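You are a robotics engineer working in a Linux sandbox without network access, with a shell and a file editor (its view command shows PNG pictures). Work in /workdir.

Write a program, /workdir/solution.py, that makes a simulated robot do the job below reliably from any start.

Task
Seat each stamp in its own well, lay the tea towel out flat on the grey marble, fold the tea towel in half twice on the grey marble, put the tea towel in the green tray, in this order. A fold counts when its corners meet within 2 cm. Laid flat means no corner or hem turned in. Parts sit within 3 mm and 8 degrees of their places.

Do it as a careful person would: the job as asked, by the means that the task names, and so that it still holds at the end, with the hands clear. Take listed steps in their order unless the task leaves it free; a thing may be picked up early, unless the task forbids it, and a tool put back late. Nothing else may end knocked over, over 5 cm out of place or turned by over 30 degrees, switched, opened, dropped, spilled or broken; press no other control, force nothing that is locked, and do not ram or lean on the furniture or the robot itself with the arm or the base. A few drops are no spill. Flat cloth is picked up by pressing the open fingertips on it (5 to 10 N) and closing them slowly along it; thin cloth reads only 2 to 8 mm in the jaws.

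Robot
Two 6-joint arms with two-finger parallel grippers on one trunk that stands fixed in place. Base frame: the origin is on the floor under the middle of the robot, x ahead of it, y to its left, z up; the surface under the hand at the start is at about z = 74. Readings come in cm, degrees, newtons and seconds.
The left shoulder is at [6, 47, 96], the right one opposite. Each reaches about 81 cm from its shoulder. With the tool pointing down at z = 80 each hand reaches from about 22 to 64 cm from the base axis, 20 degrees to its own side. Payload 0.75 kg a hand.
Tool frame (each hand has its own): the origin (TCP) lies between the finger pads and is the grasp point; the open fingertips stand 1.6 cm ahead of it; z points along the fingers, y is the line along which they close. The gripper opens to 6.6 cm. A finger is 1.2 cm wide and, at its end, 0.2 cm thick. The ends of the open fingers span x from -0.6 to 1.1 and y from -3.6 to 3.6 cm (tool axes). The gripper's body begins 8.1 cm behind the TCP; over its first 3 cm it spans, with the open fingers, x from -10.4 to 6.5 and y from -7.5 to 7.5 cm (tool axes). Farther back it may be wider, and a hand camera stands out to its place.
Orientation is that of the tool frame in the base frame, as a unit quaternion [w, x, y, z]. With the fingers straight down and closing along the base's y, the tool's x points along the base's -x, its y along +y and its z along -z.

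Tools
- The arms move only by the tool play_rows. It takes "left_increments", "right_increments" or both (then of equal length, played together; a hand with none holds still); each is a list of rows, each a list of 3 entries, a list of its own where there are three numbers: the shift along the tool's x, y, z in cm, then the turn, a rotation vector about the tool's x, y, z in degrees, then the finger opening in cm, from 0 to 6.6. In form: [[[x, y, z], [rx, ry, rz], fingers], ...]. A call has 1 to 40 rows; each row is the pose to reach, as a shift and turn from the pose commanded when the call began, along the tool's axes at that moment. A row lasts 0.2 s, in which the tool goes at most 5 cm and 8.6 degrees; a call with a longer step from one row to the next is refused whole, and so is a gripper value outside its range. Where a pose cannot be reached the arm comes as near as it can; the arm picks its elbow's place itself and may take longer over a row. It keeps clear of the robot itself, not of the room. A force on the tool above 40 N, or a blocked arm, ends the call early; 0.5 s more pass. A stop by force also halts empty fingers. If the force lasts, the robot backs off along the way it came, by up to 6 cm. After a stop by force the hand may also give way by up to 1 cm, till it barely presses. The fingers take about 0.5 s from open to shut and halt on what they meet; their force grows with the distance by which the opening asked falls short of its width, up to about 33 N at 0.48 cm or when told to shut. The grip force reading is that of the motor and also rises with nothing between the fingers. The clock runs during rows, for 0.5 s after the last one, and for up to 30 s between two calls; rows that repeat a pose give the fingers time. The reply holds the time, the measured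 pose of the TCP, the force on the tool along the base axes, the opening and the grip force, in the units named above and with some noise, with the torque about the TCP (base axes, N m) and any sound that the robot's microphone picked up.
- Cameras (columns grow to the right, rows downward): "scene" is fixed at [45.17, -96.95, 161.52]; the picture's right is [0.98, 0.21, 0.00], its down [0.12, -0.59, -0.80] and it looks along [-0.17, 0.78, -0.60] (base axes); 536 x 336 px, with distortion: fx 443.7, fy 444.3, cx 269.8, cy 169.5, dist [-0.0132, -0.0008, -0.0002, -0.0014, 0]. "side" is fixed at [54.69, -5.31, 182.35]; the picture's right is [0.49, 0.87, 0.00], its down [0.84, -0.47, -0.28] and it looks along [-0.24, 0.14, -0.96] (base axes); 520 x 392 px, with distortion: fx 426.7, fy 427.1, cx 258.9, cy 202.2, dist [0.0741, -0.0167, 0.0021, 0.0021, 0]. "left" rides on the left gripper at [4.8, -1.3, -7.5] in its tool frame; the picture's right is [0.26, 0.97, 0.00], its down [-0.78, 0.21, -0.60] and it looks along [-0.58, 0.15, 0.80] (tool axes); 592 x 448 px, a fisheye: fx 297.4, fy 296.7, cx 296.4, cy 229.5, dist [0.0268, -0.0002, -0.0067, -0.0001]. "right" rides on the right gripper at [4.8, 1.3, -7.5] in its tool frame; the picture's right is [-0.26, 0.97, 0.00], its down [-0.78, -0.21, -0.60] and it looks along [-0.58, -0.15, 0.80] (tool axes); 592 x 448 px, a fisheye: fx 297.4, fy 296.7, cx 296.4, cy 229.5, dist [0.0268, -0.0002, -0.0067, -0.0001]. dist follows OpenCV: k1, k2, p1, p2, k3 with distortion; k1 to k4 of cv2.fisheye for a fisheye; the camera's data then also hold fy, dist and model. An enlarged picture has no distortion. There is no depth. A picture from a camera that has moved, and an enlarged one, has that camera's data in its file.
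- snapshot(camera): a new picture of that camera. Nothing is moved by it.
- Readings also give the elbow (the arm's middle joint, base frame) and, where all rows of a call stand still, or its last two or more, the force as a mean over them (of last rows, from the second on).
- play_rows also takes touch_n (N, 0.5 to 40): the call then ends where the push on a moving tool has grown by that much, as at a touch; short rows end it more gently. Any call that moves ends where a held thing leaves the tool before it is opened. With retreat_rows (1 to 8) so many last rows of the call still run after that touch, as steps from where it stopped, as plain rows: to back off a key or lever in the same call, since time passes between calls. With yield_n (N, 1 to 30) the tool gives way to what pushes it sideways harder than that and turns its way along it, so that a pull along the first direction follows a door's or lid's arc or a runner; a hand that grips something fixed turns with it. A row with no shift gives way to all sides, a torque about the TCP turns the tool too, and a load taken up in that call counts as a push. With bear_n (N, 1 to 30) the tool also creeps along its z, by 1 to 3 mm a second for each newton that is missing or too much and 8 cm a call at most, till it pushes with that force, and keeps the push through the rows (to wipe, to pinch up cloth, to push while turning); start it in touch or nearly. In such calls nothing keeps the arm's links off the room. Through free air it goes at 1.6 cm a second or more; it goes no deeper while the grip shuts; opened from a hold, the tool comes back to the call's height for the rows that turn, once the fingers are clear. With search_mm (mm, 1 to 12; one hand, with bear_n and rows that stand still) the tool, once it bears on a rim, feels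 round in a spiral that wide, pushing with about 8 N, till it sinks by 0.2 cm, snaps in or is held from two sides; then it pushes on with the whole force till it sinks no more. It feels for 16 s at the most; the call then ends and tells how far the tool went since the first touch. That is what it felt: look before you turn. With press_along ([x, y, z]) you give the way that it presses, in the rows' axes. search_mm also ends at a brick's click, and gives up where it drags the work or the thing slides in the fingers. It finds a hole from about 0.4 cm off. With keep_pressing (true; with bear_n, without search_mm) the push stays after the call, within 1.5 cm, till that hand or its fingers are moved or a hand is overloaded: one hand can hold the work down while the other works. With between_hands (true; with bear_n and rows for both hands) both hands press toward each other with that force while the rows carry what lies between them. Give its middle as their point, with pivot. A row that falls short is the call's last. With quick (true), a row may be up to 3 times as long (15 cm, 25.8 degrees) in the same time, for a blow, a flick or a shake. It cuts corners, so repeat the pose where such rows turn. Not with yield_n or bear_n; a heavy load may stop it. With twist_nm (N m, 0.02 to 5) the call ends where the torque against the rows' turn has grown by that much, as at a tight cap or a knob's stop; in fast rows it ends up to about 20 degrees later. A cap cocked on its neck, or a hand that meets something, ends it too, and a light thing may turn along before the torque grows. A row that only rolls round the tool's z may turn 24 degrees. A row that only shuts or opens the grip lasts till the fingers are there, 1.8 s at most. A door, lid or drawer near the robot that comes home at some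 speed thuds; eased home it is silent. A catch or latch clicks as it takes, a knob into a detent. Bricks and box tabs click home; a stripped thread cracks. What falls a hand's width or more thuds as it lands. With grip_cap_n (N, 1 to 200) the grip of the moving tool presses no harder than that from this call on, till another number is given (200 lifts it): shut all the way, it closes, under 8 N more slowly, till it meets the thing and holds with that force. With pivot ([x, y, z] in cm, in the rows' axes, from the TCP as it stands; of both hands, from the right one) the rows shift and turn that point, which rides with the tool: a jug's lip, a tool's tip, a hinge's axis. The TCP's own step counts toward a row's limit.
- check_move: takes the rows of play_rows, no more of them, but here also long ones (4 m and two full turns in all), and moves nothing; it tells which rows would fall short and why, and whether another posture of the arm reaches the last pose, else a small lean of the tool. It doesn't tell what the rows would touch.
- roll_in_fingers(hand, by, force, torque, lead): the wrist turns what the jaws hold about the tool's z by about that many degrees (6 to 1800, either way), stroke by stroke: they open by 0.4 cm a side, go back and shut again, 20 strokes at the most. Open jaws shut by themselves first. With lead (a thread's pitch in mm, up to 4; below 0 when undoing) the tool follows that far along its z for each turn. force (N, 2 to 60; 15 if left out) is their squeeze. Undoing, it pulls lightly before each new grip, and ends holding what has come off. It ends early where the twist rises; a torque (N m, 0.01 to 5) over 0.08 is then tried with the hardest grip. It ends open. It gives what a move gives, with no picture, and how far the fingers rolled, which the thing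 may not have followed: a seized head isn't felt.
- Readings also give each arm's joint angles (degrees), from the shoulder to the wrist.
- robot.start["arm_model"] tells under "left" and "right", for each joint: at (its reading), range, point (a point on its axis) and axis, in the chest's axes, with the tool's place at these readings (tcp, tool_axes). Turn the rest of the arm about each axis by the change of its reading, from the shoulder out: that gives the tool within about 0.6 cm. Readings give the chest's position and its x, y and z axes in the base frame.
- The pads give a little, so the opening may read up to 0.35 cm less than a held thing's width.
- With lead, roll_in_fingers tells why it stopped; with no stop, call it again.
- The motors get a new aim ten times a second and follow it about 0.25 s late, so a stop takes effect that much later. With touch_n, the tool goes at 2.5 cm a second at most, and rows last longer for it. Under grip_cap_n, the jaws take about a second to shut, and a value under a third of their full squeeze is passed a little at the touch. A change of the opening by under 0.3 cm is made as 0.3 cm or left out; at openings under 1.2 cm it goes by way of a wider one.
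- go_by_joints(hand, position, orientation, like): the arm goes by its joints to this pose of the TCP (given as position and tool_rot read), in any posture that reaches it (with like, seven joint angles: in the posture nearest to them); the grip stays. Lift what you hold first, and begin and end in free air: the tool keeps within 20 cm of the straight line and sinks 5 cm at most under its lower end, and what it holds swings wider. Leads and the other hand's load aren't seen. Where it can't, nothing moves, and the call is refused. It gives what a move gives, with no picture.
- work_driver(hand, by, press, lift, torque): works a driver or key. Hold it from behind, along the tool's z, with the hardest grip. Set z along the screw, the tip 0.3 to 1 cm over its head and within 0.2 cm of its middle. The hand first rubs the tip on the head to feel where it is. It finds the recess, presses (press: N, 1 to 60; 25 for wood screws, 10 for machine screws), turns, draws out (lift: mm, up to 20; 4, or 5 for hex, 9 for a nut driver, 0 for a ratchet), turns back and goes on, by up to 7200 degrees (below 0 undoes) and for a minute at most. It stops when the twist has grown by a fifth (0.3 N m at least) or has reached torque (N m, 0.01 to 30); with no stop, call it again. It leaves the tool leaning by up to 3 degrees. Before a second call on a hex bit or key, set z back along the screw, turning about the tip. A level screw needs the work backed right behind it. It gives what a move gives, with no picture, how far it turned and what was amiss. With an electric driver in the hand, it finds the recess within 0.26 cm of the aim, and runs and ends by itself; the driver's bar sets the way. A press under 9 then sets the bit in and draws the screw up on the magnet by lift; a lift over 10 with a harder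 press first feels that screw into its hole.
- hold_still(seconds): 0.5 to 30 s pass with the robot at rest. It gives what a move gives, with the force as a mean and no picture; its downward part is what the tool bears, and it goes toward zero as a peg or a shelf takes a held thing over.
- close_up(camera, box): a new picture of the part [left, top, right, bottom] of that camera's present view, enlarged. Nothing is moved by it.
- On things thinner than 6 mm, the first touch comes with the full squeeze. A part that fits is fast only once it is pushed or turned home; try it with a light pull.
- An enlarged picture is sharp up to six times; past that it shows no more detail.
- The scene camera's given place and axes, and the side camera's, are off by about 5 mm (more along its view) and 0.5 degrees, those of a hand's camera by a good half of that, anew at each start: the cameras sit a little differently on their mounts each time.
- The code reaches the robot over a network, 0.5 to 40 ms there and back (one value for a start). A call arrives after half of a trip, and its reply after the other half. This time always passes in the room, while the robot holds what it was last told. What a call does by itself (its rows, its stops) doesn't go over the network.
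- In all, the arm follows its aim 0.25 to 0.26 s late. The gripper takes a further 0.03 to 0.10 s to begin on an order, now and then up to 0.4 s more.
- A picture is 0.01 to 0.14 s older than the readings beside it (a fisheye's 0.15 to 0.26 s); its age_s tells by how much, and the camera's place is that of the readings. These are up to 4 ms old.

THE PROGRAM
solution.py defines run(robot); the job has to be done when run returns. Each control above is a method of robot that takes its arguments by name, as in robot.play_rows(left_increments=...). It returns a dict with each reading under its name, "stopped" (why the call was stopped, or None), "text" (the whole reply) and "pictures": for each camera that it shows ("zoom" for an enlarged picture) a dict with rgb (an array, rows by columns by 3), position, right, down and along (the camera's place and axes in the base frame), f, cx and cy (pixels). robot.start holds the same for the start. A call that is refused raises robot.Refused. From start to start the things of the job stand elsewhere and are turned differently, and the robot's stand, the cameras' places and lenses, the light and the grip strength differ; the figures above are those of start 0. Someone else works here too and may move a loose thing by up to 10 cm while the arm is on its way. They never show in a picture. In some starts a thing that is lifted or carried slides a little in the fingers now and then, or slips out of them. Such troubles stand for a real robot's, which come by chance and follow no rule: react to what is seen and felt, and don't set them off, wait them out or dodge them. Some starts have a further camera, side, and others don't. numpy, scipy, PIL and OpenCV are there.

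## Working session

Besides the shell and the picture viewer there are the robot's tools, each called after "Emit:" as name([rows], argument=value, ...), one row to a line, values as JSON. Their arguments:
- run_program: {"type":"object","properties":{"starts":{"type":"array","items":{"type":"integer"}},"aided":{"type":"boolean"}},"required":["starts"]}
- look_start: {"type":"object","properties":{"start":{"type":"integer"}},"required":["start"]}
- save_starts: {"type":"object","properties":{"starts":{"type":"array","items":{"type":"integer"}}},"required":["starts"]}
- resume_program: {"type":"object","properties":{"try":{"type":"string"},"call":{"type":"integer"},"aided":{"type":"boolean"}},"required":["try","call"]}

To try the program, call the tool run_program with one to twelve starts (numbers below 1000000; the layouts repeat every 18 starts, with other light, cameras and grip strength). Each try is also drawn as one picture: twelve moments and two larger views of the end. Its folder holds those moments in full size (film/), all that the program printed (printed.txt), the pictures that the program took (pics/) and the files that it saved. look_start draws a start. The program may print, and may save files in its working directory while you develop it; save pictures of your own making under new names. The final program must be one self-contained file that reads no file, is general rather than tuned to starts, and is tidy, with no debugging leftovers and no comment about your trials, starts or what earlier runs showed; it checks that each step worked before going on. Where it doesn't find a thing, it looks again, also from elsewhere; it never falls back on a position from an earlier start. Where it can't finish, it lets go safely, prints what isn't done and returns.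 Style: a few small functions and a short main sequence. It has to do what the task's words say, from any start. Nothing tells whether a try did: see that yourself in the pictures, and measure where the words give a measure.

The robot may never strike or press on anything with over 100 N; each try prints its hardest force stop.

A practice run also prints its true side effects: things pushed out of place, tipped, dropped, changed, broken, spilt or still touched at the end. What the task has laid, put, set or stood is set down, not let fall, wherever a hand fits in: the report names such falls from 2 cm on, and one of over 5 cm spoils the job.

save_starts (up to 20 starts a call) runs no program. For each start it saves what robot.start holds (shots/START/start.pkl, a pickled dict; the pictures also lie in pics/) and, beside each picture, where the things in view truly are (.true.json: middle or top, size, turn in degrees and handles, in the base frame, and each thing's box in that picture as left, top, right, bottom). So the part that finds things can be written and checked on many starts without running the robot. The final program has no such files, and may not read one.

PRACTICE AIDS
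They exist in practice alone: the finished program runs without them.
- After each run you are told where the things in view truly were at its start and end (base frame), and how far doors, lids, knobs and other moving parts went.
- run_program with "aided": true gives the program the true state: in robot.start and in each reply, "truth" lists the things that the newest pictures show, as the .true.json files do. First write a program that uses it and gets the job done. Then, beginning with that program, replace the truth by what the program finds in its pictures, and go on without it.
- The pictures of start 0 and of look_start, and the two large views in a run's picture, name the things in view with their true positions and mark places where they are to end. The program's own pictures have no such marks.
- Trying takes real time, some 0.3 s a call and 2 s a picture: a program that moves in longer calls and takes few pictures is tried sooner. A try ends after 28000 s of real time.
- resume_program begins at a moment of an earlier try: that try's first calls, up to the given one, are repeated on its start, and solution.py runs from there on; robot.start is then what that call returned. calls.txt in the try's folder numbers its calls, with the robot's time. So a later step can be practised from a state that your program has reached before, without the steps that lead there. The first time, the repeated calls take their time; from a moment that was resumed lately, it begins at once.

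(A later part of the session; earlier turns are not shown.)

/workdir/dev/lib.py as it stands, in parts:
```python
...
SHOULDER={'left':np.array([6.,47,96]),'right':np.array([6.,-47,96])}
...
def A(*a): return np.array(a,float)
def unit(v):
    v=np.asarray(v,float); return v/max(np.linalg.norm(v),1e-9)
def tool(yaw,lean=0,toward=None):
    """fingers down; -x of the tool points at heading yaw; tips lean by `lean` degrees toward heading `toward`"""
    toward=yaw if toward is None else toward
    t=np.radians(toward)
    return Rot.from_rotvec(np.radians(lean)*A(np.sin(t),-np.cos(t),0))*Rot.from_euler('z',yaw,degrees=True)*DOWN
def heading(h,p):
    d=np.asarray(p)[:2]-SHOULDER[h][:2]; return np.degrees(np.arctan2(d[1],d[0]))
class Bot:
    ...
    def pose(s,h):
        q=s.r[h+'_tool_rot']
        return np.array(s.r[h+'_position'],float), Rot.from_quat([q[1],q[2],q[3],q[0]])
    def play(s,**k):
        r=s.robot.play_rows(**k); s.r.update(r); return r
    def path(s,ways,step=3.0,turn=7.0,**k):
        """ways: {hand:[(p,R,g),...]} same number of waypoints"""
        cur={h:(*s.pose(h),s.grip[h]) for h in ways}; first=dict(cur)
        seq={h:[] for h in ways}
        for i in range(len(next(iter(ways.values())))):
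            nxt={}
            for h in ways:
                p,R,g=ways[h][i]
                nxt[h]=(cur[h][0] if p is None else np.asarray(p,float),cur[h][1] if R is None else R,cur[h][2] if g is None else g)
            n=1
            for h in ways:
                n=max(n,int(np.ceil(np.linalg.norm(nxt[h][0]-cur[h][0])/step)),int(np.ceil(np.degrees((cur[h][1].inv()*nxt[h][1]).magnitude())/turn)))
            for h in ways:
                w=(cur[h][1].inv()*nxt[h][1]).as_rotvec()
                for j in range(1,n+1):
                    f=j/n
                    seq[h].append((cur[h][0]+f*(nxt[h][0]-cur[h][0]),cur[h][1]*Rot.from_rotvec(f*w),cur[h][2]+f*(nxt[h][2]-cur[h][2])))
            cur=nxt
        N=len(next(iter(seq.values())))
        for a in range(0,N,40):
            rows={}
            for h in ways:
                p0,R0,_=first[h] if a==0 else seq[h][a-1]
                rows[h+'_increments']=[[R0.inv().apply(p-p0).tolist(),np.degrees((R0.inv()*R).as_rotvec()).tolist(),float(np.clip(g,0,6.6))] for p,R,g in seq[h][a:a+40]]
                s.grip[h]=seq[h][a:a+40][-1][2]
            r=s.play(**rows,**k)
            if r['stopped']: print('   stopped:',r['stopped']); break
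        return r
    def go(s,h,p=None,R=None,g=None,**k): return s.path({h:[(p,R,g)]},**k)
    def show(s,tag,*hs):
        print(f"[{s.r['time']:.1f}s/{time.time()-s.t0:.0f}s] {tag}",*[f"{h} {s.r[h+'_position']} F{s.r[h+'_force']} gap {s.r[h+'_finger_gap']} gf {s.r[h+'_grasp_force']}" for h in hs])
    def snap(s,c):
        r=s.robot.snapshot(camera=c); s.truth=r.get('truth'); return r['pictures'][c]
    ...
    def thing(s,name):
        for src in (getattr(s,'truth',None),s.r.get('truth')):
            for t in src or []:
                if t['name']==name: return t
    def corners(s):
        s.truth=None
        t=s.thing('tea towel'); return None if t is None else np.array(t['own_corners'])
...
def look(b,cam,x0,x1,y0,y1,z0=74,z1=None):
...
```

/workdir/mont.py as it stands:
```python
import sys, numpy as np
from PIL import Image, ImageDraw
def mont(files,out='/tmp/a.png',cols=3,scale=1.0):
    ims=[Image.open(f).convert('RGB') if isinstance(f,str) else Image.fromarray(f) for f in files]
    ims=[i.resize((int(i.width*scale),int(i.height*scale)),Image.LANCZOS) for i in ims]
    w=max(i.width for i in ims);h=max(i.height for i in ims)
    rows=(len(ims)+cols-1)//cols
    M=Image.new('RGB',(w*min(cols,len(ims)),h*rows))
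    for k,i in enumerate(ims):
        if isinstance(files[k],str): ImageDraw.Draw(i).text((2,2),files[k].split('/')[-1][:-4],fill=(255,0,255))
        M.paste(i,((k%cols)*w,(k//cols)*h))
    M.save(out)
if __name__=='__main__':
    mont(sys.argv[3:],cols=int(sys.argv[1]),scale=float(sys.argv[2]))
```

View /tmp/a.png

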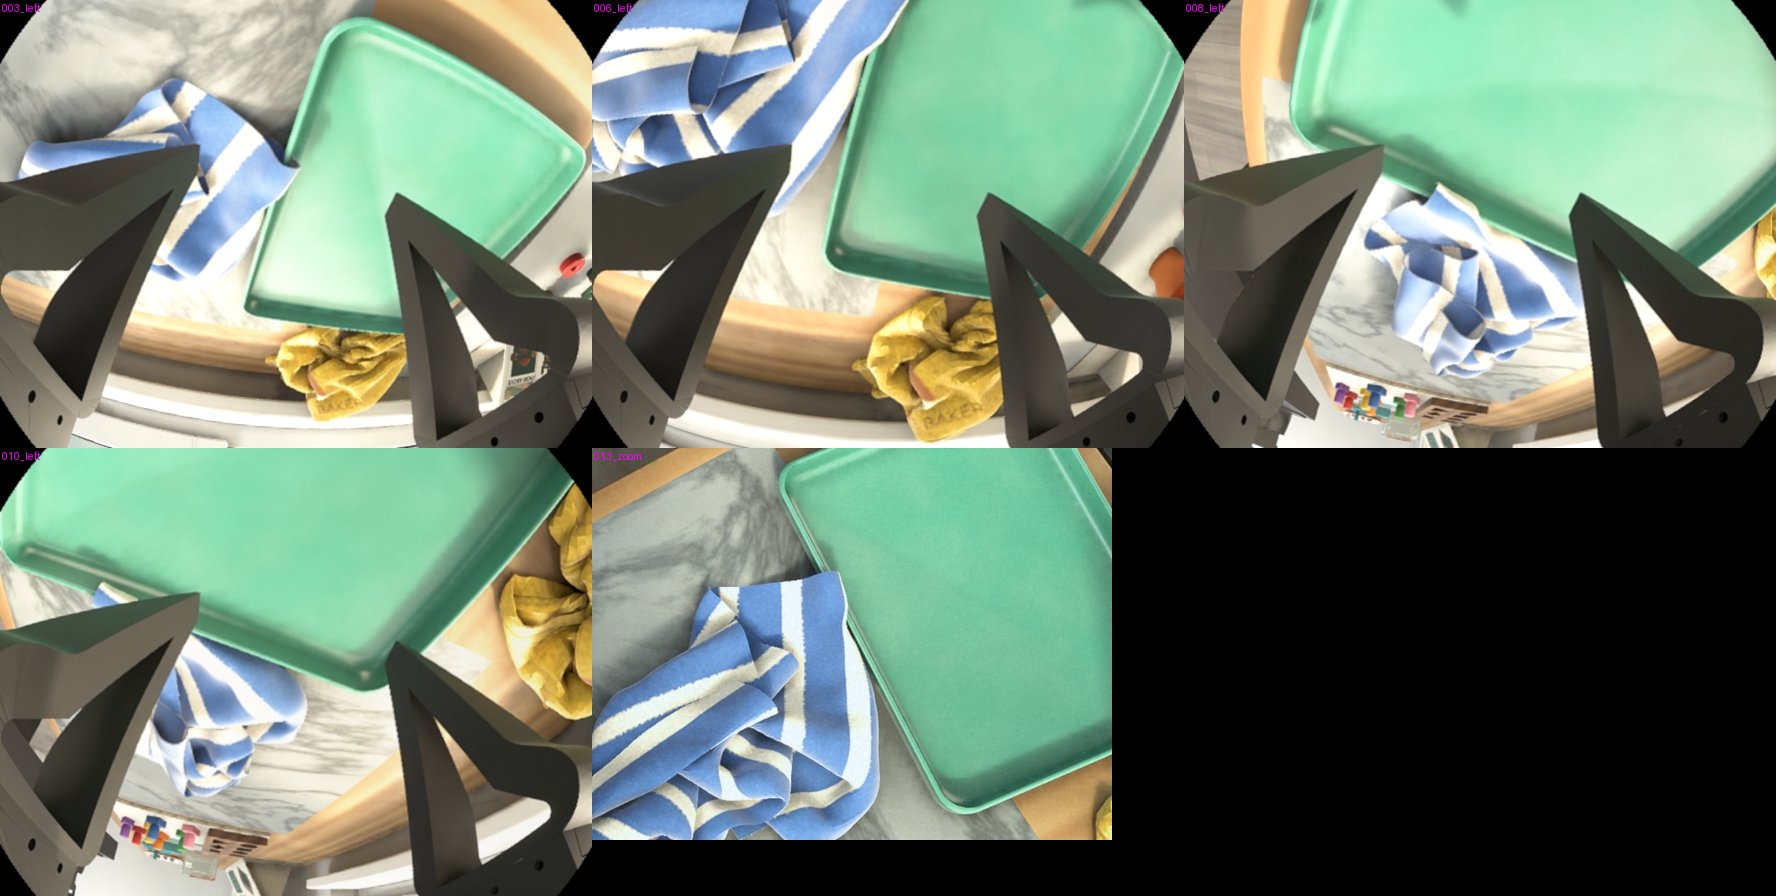

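```bash
cd /workdir; cat > solution.py <<'E'
import sys; sys.path.insert(0,'/workdir/dev')
from lib import *
def pinch(b,h,p,R,g=3.0):
    b.go(h,A(p[0],p[1],p[2]+6),R,g); b.go(h,A(p[0],p[1],p[2]+3.0),R)
    b.play(**{h+'_increments':[[[0,0,0],[0,0,0],g]]*8},bear_n=6); b.show('bear',h)
    b.snap(h)
    b.play(**{h+'_increments':[[[0,0,0],[0,0,0],g*f] for f in (.5,0)]},bear_n=6); b.grip[h]=0; b.show('shut',h)
    b.go(h,b.pose(h)[0]+A(0,0,5)); b.show('lift',h); b.snap(h); print(b.corners())
def run(robot):
    b=Bot(robot); C=b.corners(); print(C)
    pinch(b,'left',C[2]+A(0,-2,0),tool(0))
    pinch(b,'right',C[0]+A(0,1.5,0),tool(20,10,50))
    b.path({'left':[(A(38,30,110),tool(0),None),(A(38,38,112),None,None)],'right':[(A(38,-2,110),tool(20,10,50),None),(A(38,-10,112),None,None)]})
    b.show('up','left','right'); robot.hold_still(seconds=1); look(b,'scene',25,55,-12,40,74,115); print(b.corners(), b.thing('tea towel'))
    b.path({'left':[(A(38,41,112),None,None)],'right':[(A(38,-12,112),None,None)]},step=1)
    b.show('up','left','right'); robot.hold_still(seconds=1); look(b,'scene',25,55,-12,40,74,115); print(b.corners())
E
```

```text
(no output)
```

Emit:
run_program(starts=[3], aided=true)

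```text
start 3: the program ran to its end; ended at 32 s after 20 calls; force stops 0; side effects: tea towel is still touched; picture: runs/005_start3/film.png
truly, at the start (base frame, cm): round biscuit stamp middle [28.0, -28.7, 77.2], turned -90.0 degrees; square biscuit stamp middle [34.3, -12.0, 77.2], turned 57.0 degrees; six-sided biscuit stamp middle [28.0, -21.5, 77.2], turned -75.0 degrees; oval biscuit stamp middle [34.5, -21.5, 77.2], turned -40.0 degrees; three-sided biscuit stamp middle [40.1, -30.8, 77.2], turned -94.0 degrees; diamond biscuit stamp middle [28.0, -14.3, 77.2], turned -120.0 degrees; oblong biscuit stamp middle [39.5, -20.4, 77.2], turned -88.0 degrees; tea towel middle [39.1, 15.1, 76.0], its own corners [[41.6, 1.1, 74.1], [45.0, 14.7, 74.1], [32.0, 25.9, 74.1], [31.2, 15.6, 74.1]], 21% lying open; grey marble top [41.0, 15.0, 74.0], turned -90.0 degrees; towel tray top [39.0, 49.5, 74.4], turned -90.0 degrees; drying board middle [40.5, -21.5, 74.5], turned -90.0 degrees; stamp holder middle [50.8, -21.5, 75.8], turned -90.0 degrees; skinning box front clip middle [37.0, -35.1, 74.6], turned to 0.0 degrees (shut 0.0, open 90.0); skinning box lid middle [37.0, -42.5, 75.7], turned -180.0 degrees; skinning box left clip middle [47.3, -42.5, 74.6], turned to 0.0 degrees (shut 0.0, open 90.0); skinning box right clip middle [26.7, -42.5, 74.6], turned to 0.0 degrees (shut 0.0, open 90.0)
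truly, at the end (base frame, cm): round biscuit stamp middle [28.0, -28.7, 77.2], turned -90.0 degrees; square biscuit stamp middle [34.3, -12.0, 77.2], turned 57.0 degrees; six-sided biscuit stamp middle [28.0, -21.5, 77.2], turned -75.0 degrees; oval biscuit stamp middle [34.5, -21.5, 77.2], turned -40.0 degrees; three-sided biscuit stamp middle [40.1, -30.8, 77.2], turned -94.0 degrees; diamond biscuit stamp middle [28.0, -14.3, 77.2], turned -120.0 degrees; oblong biscuit stamp middle [39.5, -20.4, 77.2], turned -88.0 degrees; tea towel middle [40.5, 39.5, 88.7], its own corners [[47.0, 29.9, 74.1], [46.6, 41.5, 80.4], [36.5, 39.5, 102.1], [39.2, 43.5, 78.7]], 11% lying open; grey marble top [41.0, 15.0, 74.0], turned -90.0 degrees; towel tray top [39.0, 49.5, 74.4], turned -90.0 degrees; drying board middle [40.5, -21.5, 74.5], turned -90.0 degrees; green tray middle [39.0, 49.5, 75.1], turned -90.0 degrees; stamp holder middle [50.8, -21.5, 75.8], turned -90.0 degrees; skinning box front clip middle [37.0, -35.1, 74.6], turned to 0.0 degrees (shut 0.0, open 90.0); yellow t-shirt middle [65.4, 49.7, 77.1], its own corners (two of the hem, then the upper outer ends) [[68.6, 50.8, 74.9], [66.0, 51.5, 74.1], [59.6, 58.3, 74.1], [68.1, 39.7, 74.2]], the middle of its top edge [61.0, 48.0, 74.2], 21% lying open
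truly, parts that move: skinning box front clip turns from 0 (shut) to 90 (open) degrees: 0 at the start, 0 to 0 on the way, 0 at the end; skinning box left clip turns from 0 (shut) to 90 (open) degrees: 0 at the start, 0 to 0 on the way, 0 at the end; skinning box right clip turns from 0 (shut) to 90 (open) degrees: 0 at the start, 0 to 0 on the way, 0 at the end
[[41.6  1.1 74.1]
 [45.  14.7 74.1]
 [32.  25.9 74.1]
 [31.2 15.6 74.1]]
[5.5s/7s] bear left [32.0, 23.91, 75.74] F[-1.1, 0.1, 15.7] gap 3.0 gf 1.0
[11.4s/27s] shut left [32.12, 24.03, 75.75] F[2.1, -0.2, 11.1] gap 0.65 gf 5.9
[12.9s/33s] lift left [31.32, 24.68, 79.25] F[-0.8, 1.1, -8.1] gap 0.15 gf 32.9
[[41.6  1.1 74.1]
 [45.  14.7 74.1]
 [31.1 26.3 74.1]
 [29.9 15.8 74.1]]
[18.8s/52s] bear right [41.89, 2.95, 75.75] F[-16.0, -21.6, 10.7] gap 3.04 gf 1.3
[20.7s/59s] shut right [42.19, 3.28, 75.66] F[-11.3, -16.6, 8.2] gap 0.0 gf 25.8
   stopped: stopped in row 2 (right hand): the held thing left the tool; the commanded pose is now the measured one
[22.4s/64s] lift right [41.61, 2.47, 77.07] F[-5.5, -7.5, -0.7] gap 0.0 gf 25.9
[[41.4  2.  74.1]
 [45.  14.7 74.1]
 [31.1 26.3 74.1]
 [29.9 15.8 74.1]]
[25.4s/78s] up left [37.82, 30.02, 109.54] F[-7.1, 3.7, -8.7] gap 0.15 gf 33.1 right [38.16, -1.94, 107.86] F[-3.6, -6.1, -0.8] gap 0.0 gf 25.5
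[[44.1 18.2 74.1]
 [45.6 31.1 78.1]
 [35.5 29.5 99.9]
 [38.8 30.8 76.4]] {'name': 'tea towel', 'centre': [39.5, 29.2, 86.9], 'corners': [[32.7, 26.6, 78.4], [44.1, 18.2, 74.1], [46.3, 32.3, 85.8], [39.2, 36.3, 79.3]], 'top_z': 108.3, 'own_corners': [[44.1, 18.2, 74.1], [45.6, 31.1, 78.1], [35.5, 29.5, 99.9], [38.8, 30.8, 76.4]], 'lies_open': 0.12}
[29.9s/89s] up left [38.5, 40.88, 111.8] F[10.7, -2.3, 3.3] gap 0.15 gf 32.4 right [38.2, -11.61, 110.68] F[11.3, 14.1, 9.4] gap 0.0 gf 25.7
[[ 47.   29.9  74.1]
 [ 46.4  42.   80.4]
 [ 36.2  39.7 102.2]
 [ 39.2  44.1  78.7]]
```

```bash
cd /workdir/runs/005_start3/pics; python3 /workdir/mont.py 3 1 $(ls *.png | grep -v ^000 | head -9)
```

```text
(no output)
```

View /tmp/a.png

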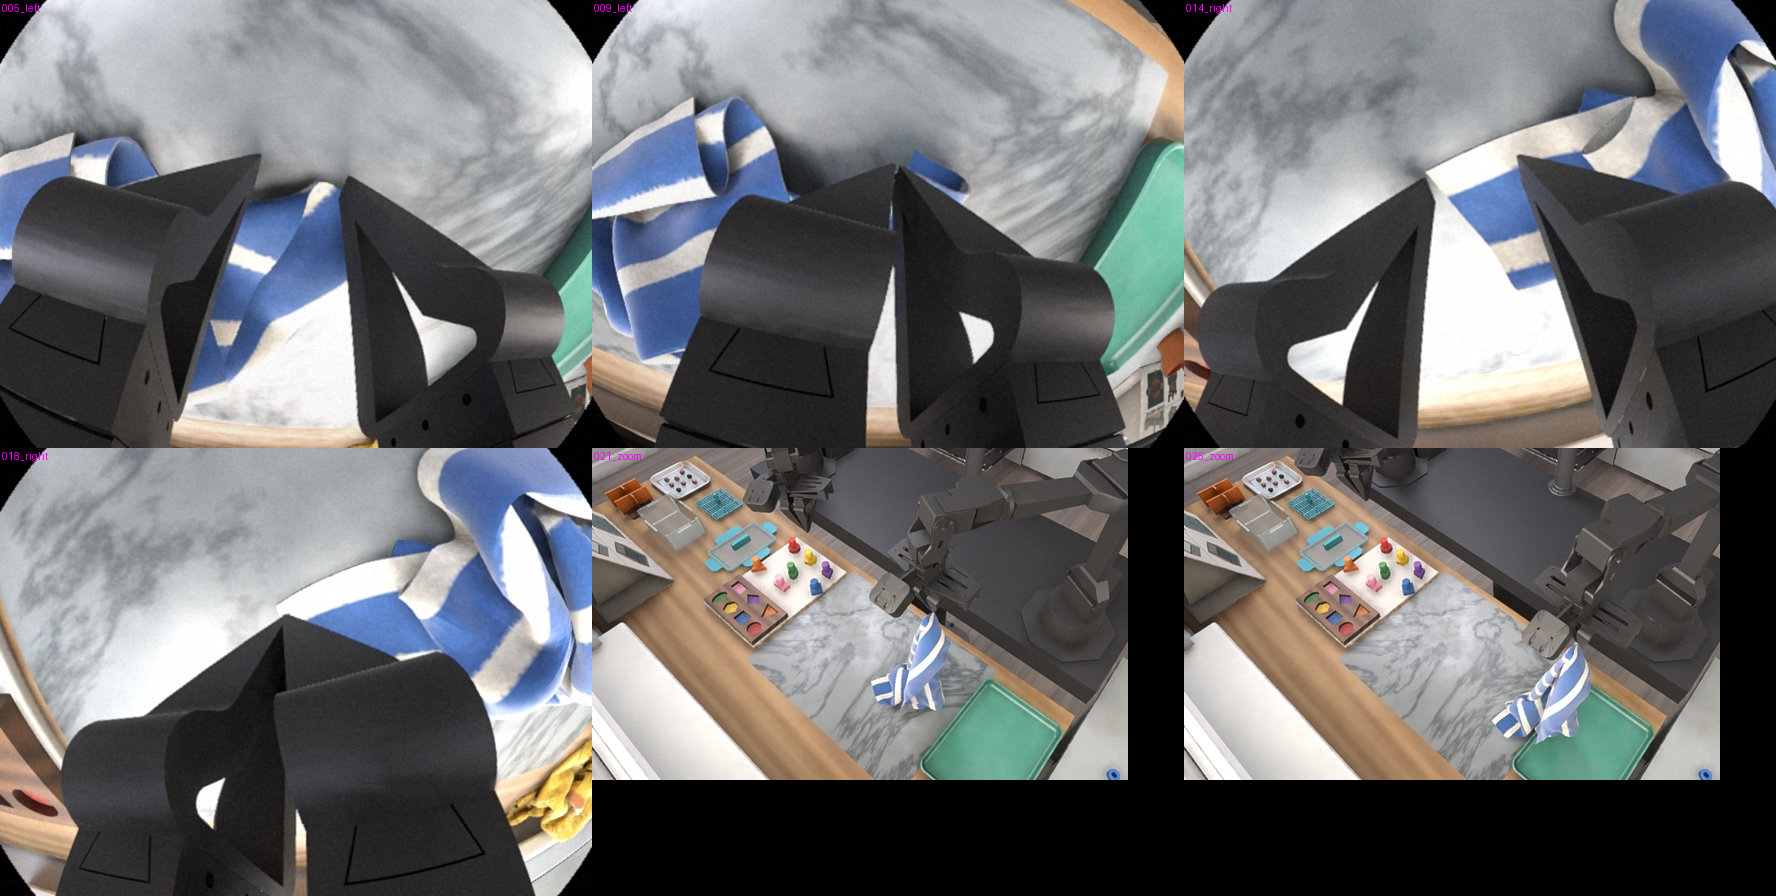

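```bash
cd /workdir; cat runs/005_start3/calls.txt | tr '\n' ';'; cat > solution.py <<'E'
import sys; sys.path.insert(0,'/workdir/dev')
from lib import *
def run(robot):
    b=Bot(robot); b.grip={'left':0,'right':6.6}
    b.path({'left':[(A(38,10,130),tool(-45,40),None)],'right':[(A(30,-25,100),tool(20),6.6)]})
    robot.hold_still(seconds=1); b.r.update(robot.hold_still(seconds=.5)); b.show('up','left'); look(b,'scene',25,55,-12,40,74,130); print(b.thing('tea towel'))
    b.path({'left':[(A(42,-2,128),None,None),(A(42,0,120),None,None),(A(40,22,95),tool(-45,10),None),(A(38,36,85),tool(-20),None)]},step=2)
    b.show('up','left'); look(b,'scene',22,60,-12,40,74,85); look(b,'side',22,60,-12,40,74,85); print(b.thing('tea towel'))
E
```

```text
1 2.4 s play_rows;2 3.3 s play_rows;3 5.5 s play_rows;4 5.5 s snapshot;5 11.4 s play_rows;6 12.9 s play_rows;7 12.9 s snapshot;8 15.7 s play_rows;9 16.6 s play_rows;10 18.8 s play_rows;11 18.8 s snapshot;12 20.7 s play_rows;13 22.4 s play_rows;14 22.4 s snapshot;15 25.4 s play_rows;16 26.9 s hold_still;17 27.0 s close_up;18 29.9 s play_rows;19 31.4 s hold_still;20 31.5 s close_up;
```

Emit:
resume_program(try="005_start3", call=14, aided=true)

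```text
start 3: the program ran to its end; ended at 30 s after 9 calls; force stops 0; side effects: tea towel is still touched; picture: runs/006_start3/film.png
truly, at the start (base frame, cm): round biscuit stamp middle [28.0, -28.7, 77.2], turned -90.0 degrees; square biscuit stamp middle [34.3, -12.0, 77.2], turned 57.0 degrees; six-sided biscuit stamp middle [28.0, -21.5, 77.2], turned -75.0 degrees; oval biscuit stamp middle [34.5, -21.5, 77.2], turned -40.0 degrees; three-sided biscuit stamp middle [40.1, -30.8, 77.2], turned -94.0 degrees; diamond biscuit stamp middle [28.0, -14.3, 77.2], turned -120.0 degrees; oblong biscuit stamp middle [39.5, -20.4, 77.2], turned -88.0 degrees; tea towel middle [39.1, 15.1, 76.0], its own corners [[41.6, 1.1, 74.1], [45.0, 14.7, 74.1], [32.0, 25.9, 74.1], [31.2, 15.6, 74.1]], 21% lying open; grey marble top [41.0, 15.0, 74.0], turned -90.0 degrees; towel tray top [39.0, 49.5, 74.4], turned -90.0 degrees; drying board middle [40.5, -21.5, 74.5], turned -90.0 degrees; stamp holder middle [50.8, -21.5, 75.8], turned -90.0 degrees; skinning box front clip middle [37.0, -35.1, 74.6], turned to 0.0 degrees (shut 0.0, open 90.0); skinning box lid middle [37.0, -42.5, 75.7], turned -180.0 degrees; skinning box left clip middle [47.3, -42.5, 74.6], turned to 0.0 degrees (shut 0.0, open 90.0); skinning box right clip middle [26.7, -42.5, 74.6], turned to 0.0 degrees (shut 0.0, open 90.0)
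truly, at the end (base frame, cm): round biscuit stamp middle [28.0, -28.7, 77.2], turned -90.0 degrees; square biscuit stamp middle [34.3, -12.0, 77.2], turned 57.0 degrees; six-sided biscuit stamp middle [28.0, -21.5, 77.2], turned -75.0 degrees; oval biscuit stamp middle [34.5, -21.5, 77.2], turned -40.0 degrees; three-sided biscuit stamp middle [40.1, -30.8, 77.2], turned -94.0 degrees; diamond biscuit stamp middle [28.0, -14.3, 77.2], turned -120.0 degrees; oblong biscuit stamp middle [39.5, -20.4, 77.2], turned -88.0 degrees; tea towel middle [38.4, 9.3, 106.1], its own corners [[37.6, 9.4, 82.4], [39.3, 10.0, 97.7], [42.2, 11.1, 120.2], [37.3, 13.7, 96.1]], 9% lying open; grey marble top [41.0, 15.0, 74.0], turned -90.0 degrees; towel tray top [39.0, 49.5, 74.4], turned -90.0 degrees; drying board middle [40.5, -21.5, 74.5], turned -90.0 degrees; skinning box front clip middle [37.0, -35.1, 74.6], turned to 0.0 degrees (shut 0.0, open 90.0); skinning box right clip middle [26.7, -42.5, 74.6], turned to 0.0 degrees (shut 0.0, open 90.0); skinning box lid middle [37.0, -42.5, 75.7], turned -180.0 degrees; stamp holder middle [50.8, -21.5, 75.8], turned -90.0 degrees; skinning box left clip middle [47.3, -42.5, 74.6], turned to 0.0 degrees (shut 0.0, open 90.0)
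truly, parts that move: skinning box front clip turns from 0 (shut) to 90 (open) degrees: 0 at the start, 0 to 0 on the way, 0 at the end; skinning box left clip turns from 0 (shut) to 90 (open) degrees: 0 at the start, 0 to 0 on the way, 0 at the end; skinning box right clip turns from 0 (shut) to 90 (open) degrees: 0 at the start, 0 to 0 on the way, 0 at the end
[29.2s/19s] up left [37.65, 10.46, 129.52] F[-3.3, 4.6, -5.6] gap 0.15 gf 32.7
{'name': 'tea towel', 'centre': [38.7, 9.3, 106.2], 'corners': [[33.8, 5.5, 92.8], [39.5, 1.8, 89.8], [47.4, 13.7, 100.3], [44.9, 16.1, 99.4]], 'top_z': 128.9, 'own_corners': [[38.6, 9.1, 82.5], [39.7, 9.8, 97.8], [42.1, 11.2, 120.3], [37.9, 14.0, 96.2]], 'lies_open': 0.09}
[30.0s/23s] up left [37.65, 10.32, 129.46] F[-2.0, 3.8, -2.2] gap 0.15 gf 32.7
{'name': 'tea towel', 'centre': [38.4, 9.3, 106.1], 'corners': [[32.2, 10.8, 89.3], [37.5, 2.8, 90.9], [46.5, 12.2, 100.1], [44.9, 16.8, 99.8]], 'top_z': 128.8, 'own_corners': [[37.6, 9.3, 82.4], [39.3, 10.0, 97.7], [42.2, 11.1, 120.2], [37.3, 13.7, 96.1]], 'lies_open': 0.09}
```

```bash
cd /workdir; cat >> dev/lib.py <<'E'
UPPER,FORE,HAND=30.6,30.0,20.0
def slack(h,p,R):
    """how far (cm) inside the arm's reach this pose lies; negative = out of reach"""
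    z=R.apply([0,0,1.]); w=np.asarray(p,float)-HAND*z-SHOULDER[h]; d=np.linalg.norm(w)
    if d>=UPPER+FORE: return UPPER+FORE-d
    rad=np.hypot(w[0],w[1]); out=A(w[0],w[1],0)/max(rad,1e-6)
    up=np.arctan2(w[2],rad)+np.arccos(np.clip((UPPER**2+d*d-FORE**2)/(2*UPPER*d),-1,1))
    fore=unit(w-UPPER*(np.cos(up)*out+A(0,0,np.sin(up))))
    bend=np.degrees(np.arccos(np.clip(fore@z,-1,1)))
    return min(UPPER+FORE-d,(124-bend)/3,(d-12))
def lean_for(h,p,yaw,margin=2.0,least=0):
    for l in range(least,100,2):
        R=tool(yaw,l,heading(h,p))
        if slack(h,p,R)>=margin: return R
    print('unreachable',h,p); return R
E
python3 - <<'E'
import re
s=open('/workdir/dev/lib.py').read()
s=s.replace("r=s.robot.play_rows(**k); s.r.update(r); return r","""r=s.robot.play_rows(**k); s.r.update(r)
        extra=[l for l in r['text'].split('\\n') if not l.startswith(('time','left_','right_','chest','left joints','right joints'))]
        if extra: print('   note:',extra)
        return r""").replace("print('   stopped:',r['stopped']); break","break")
open('/workdir/dev/lib.py','w').write(s)
E
cat > solution.py <<'E'
import sys; sys.path.insert(0,'/workdir/dev')
from lib import *
def run(robot):
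    b=Bot(robot); b.grip={'left':0,'right':6.6}
    L=lambda *p:(A(*p),lean_for('left',p,-45),None)
    b.path({'left':[L(42,-2,122),L(42,0,118),L(40,22,95),L(38,36,85)]},step=2)
    b.show('up','left'); look(b,'scene',22,60,-12,40,74,85); look(b,'side',22,60,-12,40,74,85); print(b.thing('tea towel'))
E
cat runs/006_start3/calls.txt | tr '\n' ';'
```

```text
1 2.4 s play_rows;2 3.3 s play_rows;3 5.5 s play_rows;4 5.5 s snapshot;5 11.4 s play_rows;6 12.9 s play_rows;7 12.9 s snapshot;8 15.7 s play_rows;9 16.6 s play_rows;10 18.8 s play_rows;11 18.8 s snapshot;12 20.7 s play_rows;13 22.4 s play_rows;14 22.4 s snapshot;15 26.6 s play_rows;16 28.2 s hold_still;17 29.2 s hold_still;18 29.2 s snapshot;19 29.3 s close_up;20 30.0 s play_rows;21 30.1 s close_up;22 30.1 s snapshot;23 30.1 s close_up;
```

Emit:
resume_program(try="006_start3", call=19, aided=true)

```text
start 3: the program ran to its end; ended at 37 s after 5 calls; force stops 0; side effects: tea towel is still touched; picture: runs/007_start3/film.png
truly, at the start (base frame, cm): round biscuit stamp middle [28.0, -28.7, 77.2], turned -90.0 degrees; square biscuit stamp middle [34.3, -12.0, 77.2], turned 57.0 degrees; six-sided biscuit stamp middle [28.0, -21.5, 77.2], turned -75.0 degrees; oval biscuit stamp middle [34.5, -21.5, 77.2], turned -40.0 degrees; three-sided biscuit stamp middle [40.1, -30.8, 77.2], turned -94.0 degrees; diamond biscuit stamp middle [28.0, -14.3, 77.2], turned -120.0 degrees; oblong biscuit stamp middle [39.5, -20.4, 77.2], turned -88.0 degrees; tea towel middle [39.1, 15.1, 76.0], its own corners [[41.6, 1.1, 74.1], [45.0, 14.7, 74.1], [32.0, 25.9, 74.1], [31.2, 15.6, 74.1]], 21% lying open; grey marble top [41.0, 15.0, 74.0], turned -90.0 degrees; towel tray top [39.0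, 49.5, 74.4], turned -90.0 degrees; drying board middle [40.5, -21.5, 74.5], turned -90.0 degrees; stamp holder middle [50.8, -21.5, 75.8], turned -90.0 degrees; skinning box front clip middle [37.0, -35.1, 74.6], turned to 0.0 degrees (shut 0.0, open 90.0); skinning box lid middle [37.0, -42.5, 75.7], turned -180.0 degrees; skinning box left clip middle [47.3, -42.5, 74.6], turned to 0.0 degrees (shut 0.0, open 90.0); skinning box right clip middle [26.7, -42.5, 74.6], turned to 0.0 degrees (shut 0.0, open 90.0)
truly, at the end (base frame, cm): round biscuit stamp middle [28.0, -28.7, 77.2], turned -90.0 degrees; square biscuit stamp middle [34.3, -12.0, 77.2], turned 57.0 degrees; six-sided biscuit stamp middle [28.0, -21.5, 77.2], turned -75.0 degrees; oval biscuit stamp middle [34.5, -21.5, 77.2], turned -40.0 degrees; three-sided biscuit stamp middle [40.1, -30.8, 77.2], turned -94.0 degrees; diamond biscuit stamp middle [28.0, -14.3, 77.2], turned -120.0 degrees; oblong biscuit stamp middle [39.5, -20.4, 77.2], turned -88.0 degrees; tea towel middle [40.2, 16.2, 76.5], its own corners [[43.5, -1.1, 74.1], [45.7, 12.2, 75.4], [34.8, 33.3, 75.4], [39.4, 12.9, 74.1]], 23% lying open; grey marble top [41.0, 15.0, 74.0], turned -90.0 degrees; towel tray top [39.0, 49.5, 74.4], turned -90.0 degrees; green tray middle [39.0, 49.5, 75.1], turned -90.0 degrees; drying board middle [40.5, -21.5, 74.5], turned -90.0 degrees; skinning box front clip middle [37.0, -35.1, 74.6], turned to 0.0 degrees (shut 0.0, open 90.0); skinning box right clip middle [26.7, -42.5, 74.6], turned to 0.0 degrees (shut 0.0, open 90.0); yellow t-shirt middle [65.4, 49.7, 77.1], its own corners (two of the hem, then the upper outer ends) [[68.6, 50.8, 74.9], [66.0, 51.5, 74.1], [59.6, 58.3, 74.1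], [68.1, 39.7, 74.2]], the middle of its top edge [61.0, 48.0, 74.2], 21% lying open; skinning box lid middle [37.0, -42.5, 75.7], turned -180.0 degrees
truly, parts that move: skinning box front clip turns from 0 (shut) to 90 (open) degrees: 0 at the start, 0 to 0 on the way, 0 at the end; skinning box left clip turns from 0 (shut) to 90 (open) degrees: 0 at the start, 0 to 0 on the way, 0 at the end; skinning box right clip turns from 0 (shut) to 90 (open) degrees: 0 at the start, 0 to 0 on the way, 0 at the end
[37.0s/19s] up left [38.23, 35.7, 84.33] F[9.9, -4.3, -2.6] gap 0.15 gf 33.0
{'name': 'tea towel', 'centre': [40.2, 16.2, 76.5], 'corners': [[40.8, -1.9, 75.2], [43.7, -2.4, 75.7], [40.2, 34.8, 82.5], [37.1, 35.5, 79.9]], 'top_z': 83.2, 'own_corners': [[43.5, -1.1, 74.1], [45.7, 12.2, 75.4], [34.8, 33.3, 75.4], [39.4, 12.9, 74.1]], 'lies_open': 0.23}
```

```bash
cd /workdir/runs/; python3 /workdir/mont.py 3 1 $(ls 006_start3/pics/*zoom.png | head -1) 007_start3/pics/*zoom.png; cat 007_start3/calls.txt | tail -5
```

```text
20 37.0 s play_rows
21 37.1 s snapshot
22 37.1 s close_up
23 37.1 s snapshot
24 37.2 s close_up
```

View /tmp/a.png

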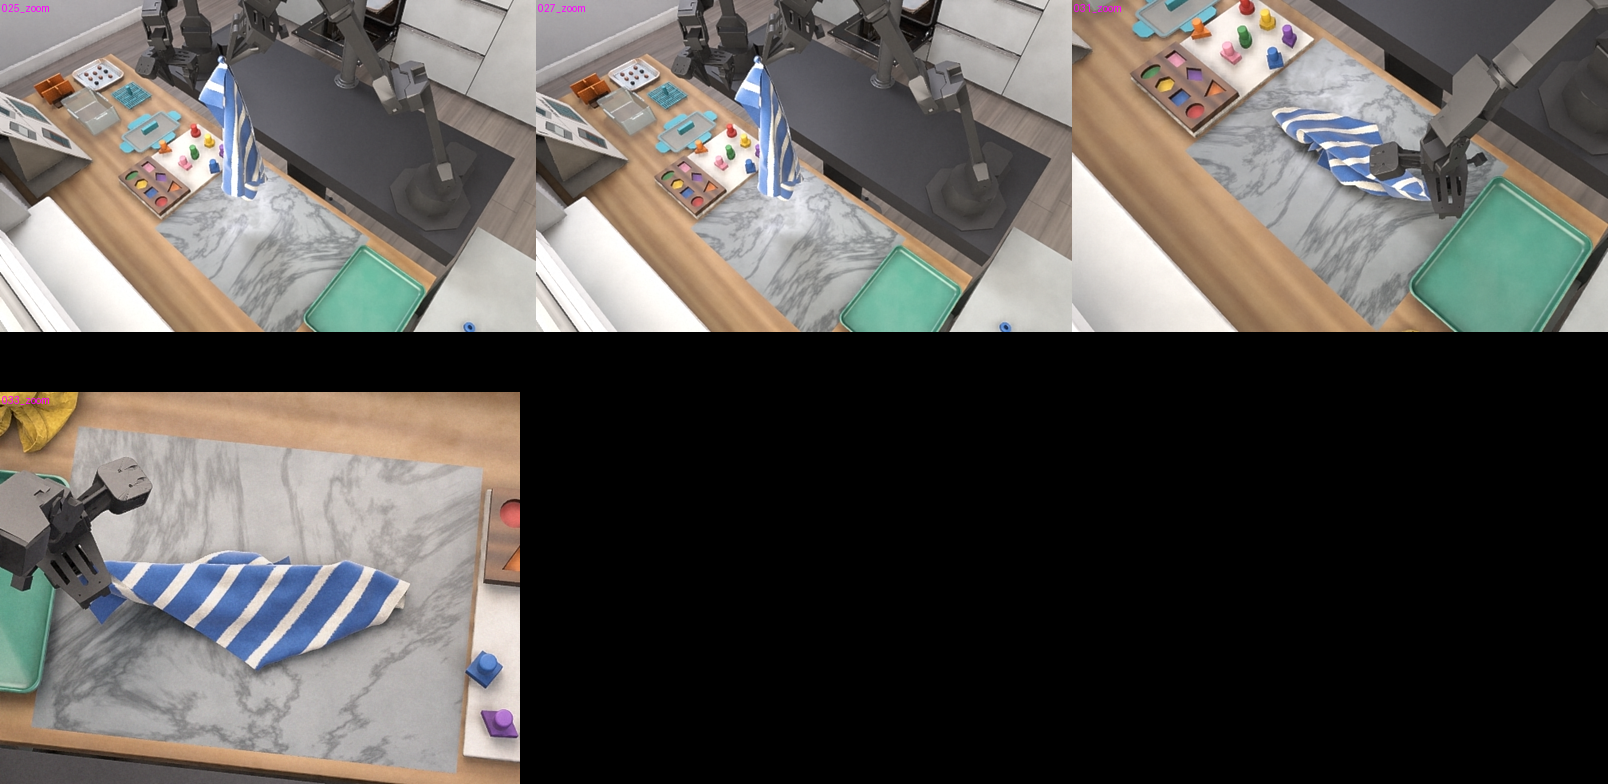

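```bash
cd /workdir; cat > solution.py <<'E'
import sys; sys.path.insert(0,'/workdir/dev')
from lib import *
OTHER={'left':'right','right':'left'}; SIDE={'left':1,'right':-1}
def W(h,p,g=None,least=0,yaw=None):
    p=A(*p); return (p,lean_for(h,p,heading(h,p) if yaw is None else yaw,least=least),g)
def still(b,t): b.r.update(b.robot.hold_still(seconds=t))
def take(b,h):
    still(b,1.5); look(b,'scene',25,55,-12,40,74,130); C=np.array(b.thing('tea towel')['own_corners']); print(C)
    c=C[np.argmin(C[:,2])]+A(0,0,2.5); R=tool(heading(h,c),80); z=R.apply([0,0,1])
    b.go(h,c-14*z,R,6.6); b.snap(h); b.go(h,c-7*z,R); b.snap(h); b.go(h,c+1.0*z,R); b.snap(h); b.show('at',h)
    b.go(h,g=0); b.show('shut',h); b.snap(h); print(b.corners())
def run(robot):
    b=Bot(robot); b.grip={'left':0,'right':6.6}
    b.go('left',*W('left',(34,8,133)),step=2)
    take(b,'right')
    b.path({'left':[W('left',(34,22,115),least=50),W('left',(34,24,95),least=60)],'right':[W('right',(34,-12,105),least=60),W('right',(34,-2,128),least=60)]},step=2)
    b.show('swap','left','right'); print(b.corners())
    b.go('left',g=6.6); b.path({'left':[W('left',(25,30,95),least=60)],'right':[W('right',(34,2,137),least=60)]})
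    take(b,'left')
    b.path({'left':[W('left',(36,22,105),least=60),W('left',(45,35,108),least=40)],'right':[W('right',(36,-8,118),least=60),W('right',(45,-11,108),least=40)]},step=2)
    still(b,1.5);b.show('swap','left','right'); look(b,'scene',25,55,-12,40,74,110); print(b.corners())
E
```

```text
(no output)
```

Emit:
resume_program(try="006_start3", call=19, aided=true)

```text
start 3: the program ran to its end; ended at 60 s after 28 calls; force stops 1, the hardest at 40 N; side effects: tea towel is still touched; picture: runs/008_start3/film.png
truly, at the start (base frame, cm): round biscuit stamp middle [28.0, -28.7, 77.2], turned -90.0 degrees; square biscuit stamp middle [34.3, -12.0, 77.2], turned 57.0 degrees; six-sided biscuit stamp middle [28.0, -21.5, 77.2], turned -75.0 degrees; oval biscuit stamp middle [34.5, -21.5, 77.2], turned -40.0 degrees; three-sided biscuit stamp middle [40.1, -30.8, 77.2], turned -94.0 degrees; diamond biscuit stamp middle [28.0, -14.3, 77.2], turned -120.0 degrees; oblong biscuit stamp middle [39.5, -20.4, 77.2], turned -88.0 degrees; tea towel middle [39.1, 15.1, 76.0], its own corners [[41.6, 1.1, 74.1], [45.0, 14.7, 74.1], [32.0, 25.9, 74.1], [31.2, 15.6, 74.1]], 21% lying open; grey marble top [41.0, 15.0, 74.0], turned -90.0 degrees; towel tray top [39.0, 49.5, 74.4], turned -90.0 degrees; drying board middle [40.5, -21.5, 74.5], turned -90.0 degrees; stamp holder middle [50.8, -21.5, 75.8], turned -90.0 degrees; skinning box front clip middle [37.0, -35.1, 74.6], turned to 0.0 degrees (shut 0.0, open 90.0); skinning box lid middle [37.0, -42.5, 75.7], turned -180.0 degrees; skinning box left clip middle [47.3, -42.5, 74.6], turned to 0.0 degrees (shut 0.0, open 90.0); skinning box right clip middle [26.7,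 -42.5, 74.6], turned to 0.0 degrees (shut 0.0, open 90.0)
truly, at the end (base frame, cm): round biscuit stamp middle [28.0, -28.7, 77.2], turned -90.0 degrees; square biscuit stamp middle [34.3, -12.0, 77.2], turned 57.0 degrees; six-sided biscuit stamp middle [28.0, -21.5, 77.2], turned -75.0 degrees; oval biscuit stamp middle [34.5, -21.5, 77.2], turned -40.0 degrees; three-sided biscuit stamp middle [40.1, -30.8, 77.2], turned -94.0 degrees; diamond biscuit stamp middle [28.0, -14.3, 77.2], turned -120.0 degrees; oblong biscuit stamp middle [39.5, -20.4, 77.2], turned -88.0 degrees; tea towel middle [38.5, 17.9, 76.1], its own corners [[34.7, 14.2, 74.2], [36.6, 18.3, 75.5], [49.5, 18.8, 74.1], [29.9, 23.6, 74.1]], 17% lying open; grey marble top [41.0, 15.0, 74.0], turned -90.0 degrees; towel tray top [39.0, 49.5, 74.4], turned -90.0 degrees; green tray middle [39.0, 49.5, 75.1], turned -90.0 degrees; drying board middle [40.5, -21.5, 74.5], turned -90.0 degrees; stamp holder middle [50.8, -21.5, 75.8], turned -90.0 degrees; skinning box front clip middle [37.0, -35.1, 74.6], turned to 0.0 degrees (shut 0.0, open 90.0); yellow t-shirt middle [65.4, 49.7, 77.1], its own corners (two of the hem, then the upper outer ends) [[68.6, 50.8, 74.9], [66.0, 51.5, 74.1], [59.6, 58.3, 74.1], [68.1, 39.7, 74.2]], the middle of its top edge [61.0, 48.0, 74.2], 21% lying open; skinning box lid middle [37.0, -42.5, 75.7], turned -180.0 degrees
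truly, parts that move: skinning box front clip turns from 0 (shut) to 90 (open) degrees: 0 at the start, 0 to 0 on the way, 0 at the end; skinning box left clip turns from 0 (shut) to 90 (open) degrees: 0 at the start, 0 to 0 on the way, 0 at the end; skinning box right clip turns from 0 (shut) to 90 (open) degrees: 0 at the start, 0 to 0 on the way, 0 at the end
 by 0.5 cm and 2.0 degrees)"]
   note: ["right hand out of reach, approached as far as the arm can: row 1 (row 1: the arm can't take that pose from this posture; short by 2.3 cm and 5.0 degrees)"]
   note: ['right hand out of reach, approached as far as the arm can: row 4 (row 4: joint 6 at its end (1 is at the shoulder); short by 0.9 cm and 2.0 degrees)']
[37.7s/42s] at right [31.95, -4.86, 90.98] F[-3.8, -7.4, 4.0] gap 6.57 gf 0.1
[38.9s/44s] shut right [31.97, -4.8, 90.97] F[-4.2, -7.6, 1.9] gap 0.0 gf 23.3
[[ 34.7   5.7  85. ]
 [ 36.5   6.2 100.3]
 [ 39.8   7.4 123.3]
 [ 34.6  10.5  98.5]]
   note: ["right hand out of reach, approached as far as the arm can: row 10 (row 10: the arm can't take that pose from this posture; short by 0.5 cm and 0.0 degrees)"]
[41.8s/52s] swap left [34.2, 19.41, 118.08] F[7.0, -8.3, 7.4] gap 0.15 gf 33.4 right [33.36, -10.54, 100.81] F[-2.8, 1.1, -6.0] gap 0.0 gf 23.7
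[[ 34.6  14.3  74.5]
 [ 36.3  19.   86.6]
 [ 39.5  20.1 109.6]
 [ 33.5  23.   84.9]]
unreachable left [25. 30. 95.]
   note: ["right hand out of reach, approached as far as the arm can: row 1 (row 1: the arm can't take that pose from this posture; short by 2.8 cm and 1.0 degrees)"]
[[34.7 14.2 74.2]
 [36.4 18.6 75.1]
 [46.1 18.5 74.1]
 [29.9 23.6 74.1]]
   note: ["left hand out of reach, approached as far as the arm can: row 13 (row 13: the arm would meet the robot's body; short by 1.9 cm and 1.0 degrees)"]
   note: ["left hand out of reach, approached as far as the arm can: row 1 (row 1: the arm would meet the robot's body; short by 2.6 cm and 0.0 degrees)"]
   note: ['stops so far: 1, the hardest at 40 N', 'stopped in row 6 (left hand): the force on the tool passed its limit at 40 N (the readings are from after the stop); the commanded pose is now the measured one']
[51.3s/80s] at left [41.75, 21.29, 79.12] F[0.7, -1.1, -0.1] gap 6.61 gf 0.1
   note: ['stops so far: 1, the hardest at 40 N']
[56.9s/95s] shut left [41.7, 21.28, 79.11] F[0.6, -1.2, 0.9] gap 0.27 gf 9.9
[[34.7 14.2 74.2]
 [36.7 18.2 75.5]
 [49.5 18.7 74.1]
 [29.9 23.7 74.1]]
   note: ["right hand out of reach, approached as far as the arm can: row 1 (row 1: the arm can't take that pose from this posture; short by 0.9 cm and 0.0 degrees)", 'stops so far: 1, the hardest at 40 N']
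[59.7s/105s] swap left [41.15, 21.55, 80.13] F[3.1, -1.1, -12.7] gap 0.27 gf 10.3 right [33.39, -10.43, 101.19] F[-2.9, -1.7, -2.2] gap 0.0 gf 23.4
[[34.7 14.2 74.2]
 [36.6 18.3 75.5]
 [49.5 18.8 74.1]
 [29.9 23.6 74.1]]
```

```bash
cd /workdir/runs/008*/pics; python3 /workdir/mont.py 4 0.75 $(ls *.png | tail -12)
```

```text
(no output)
```

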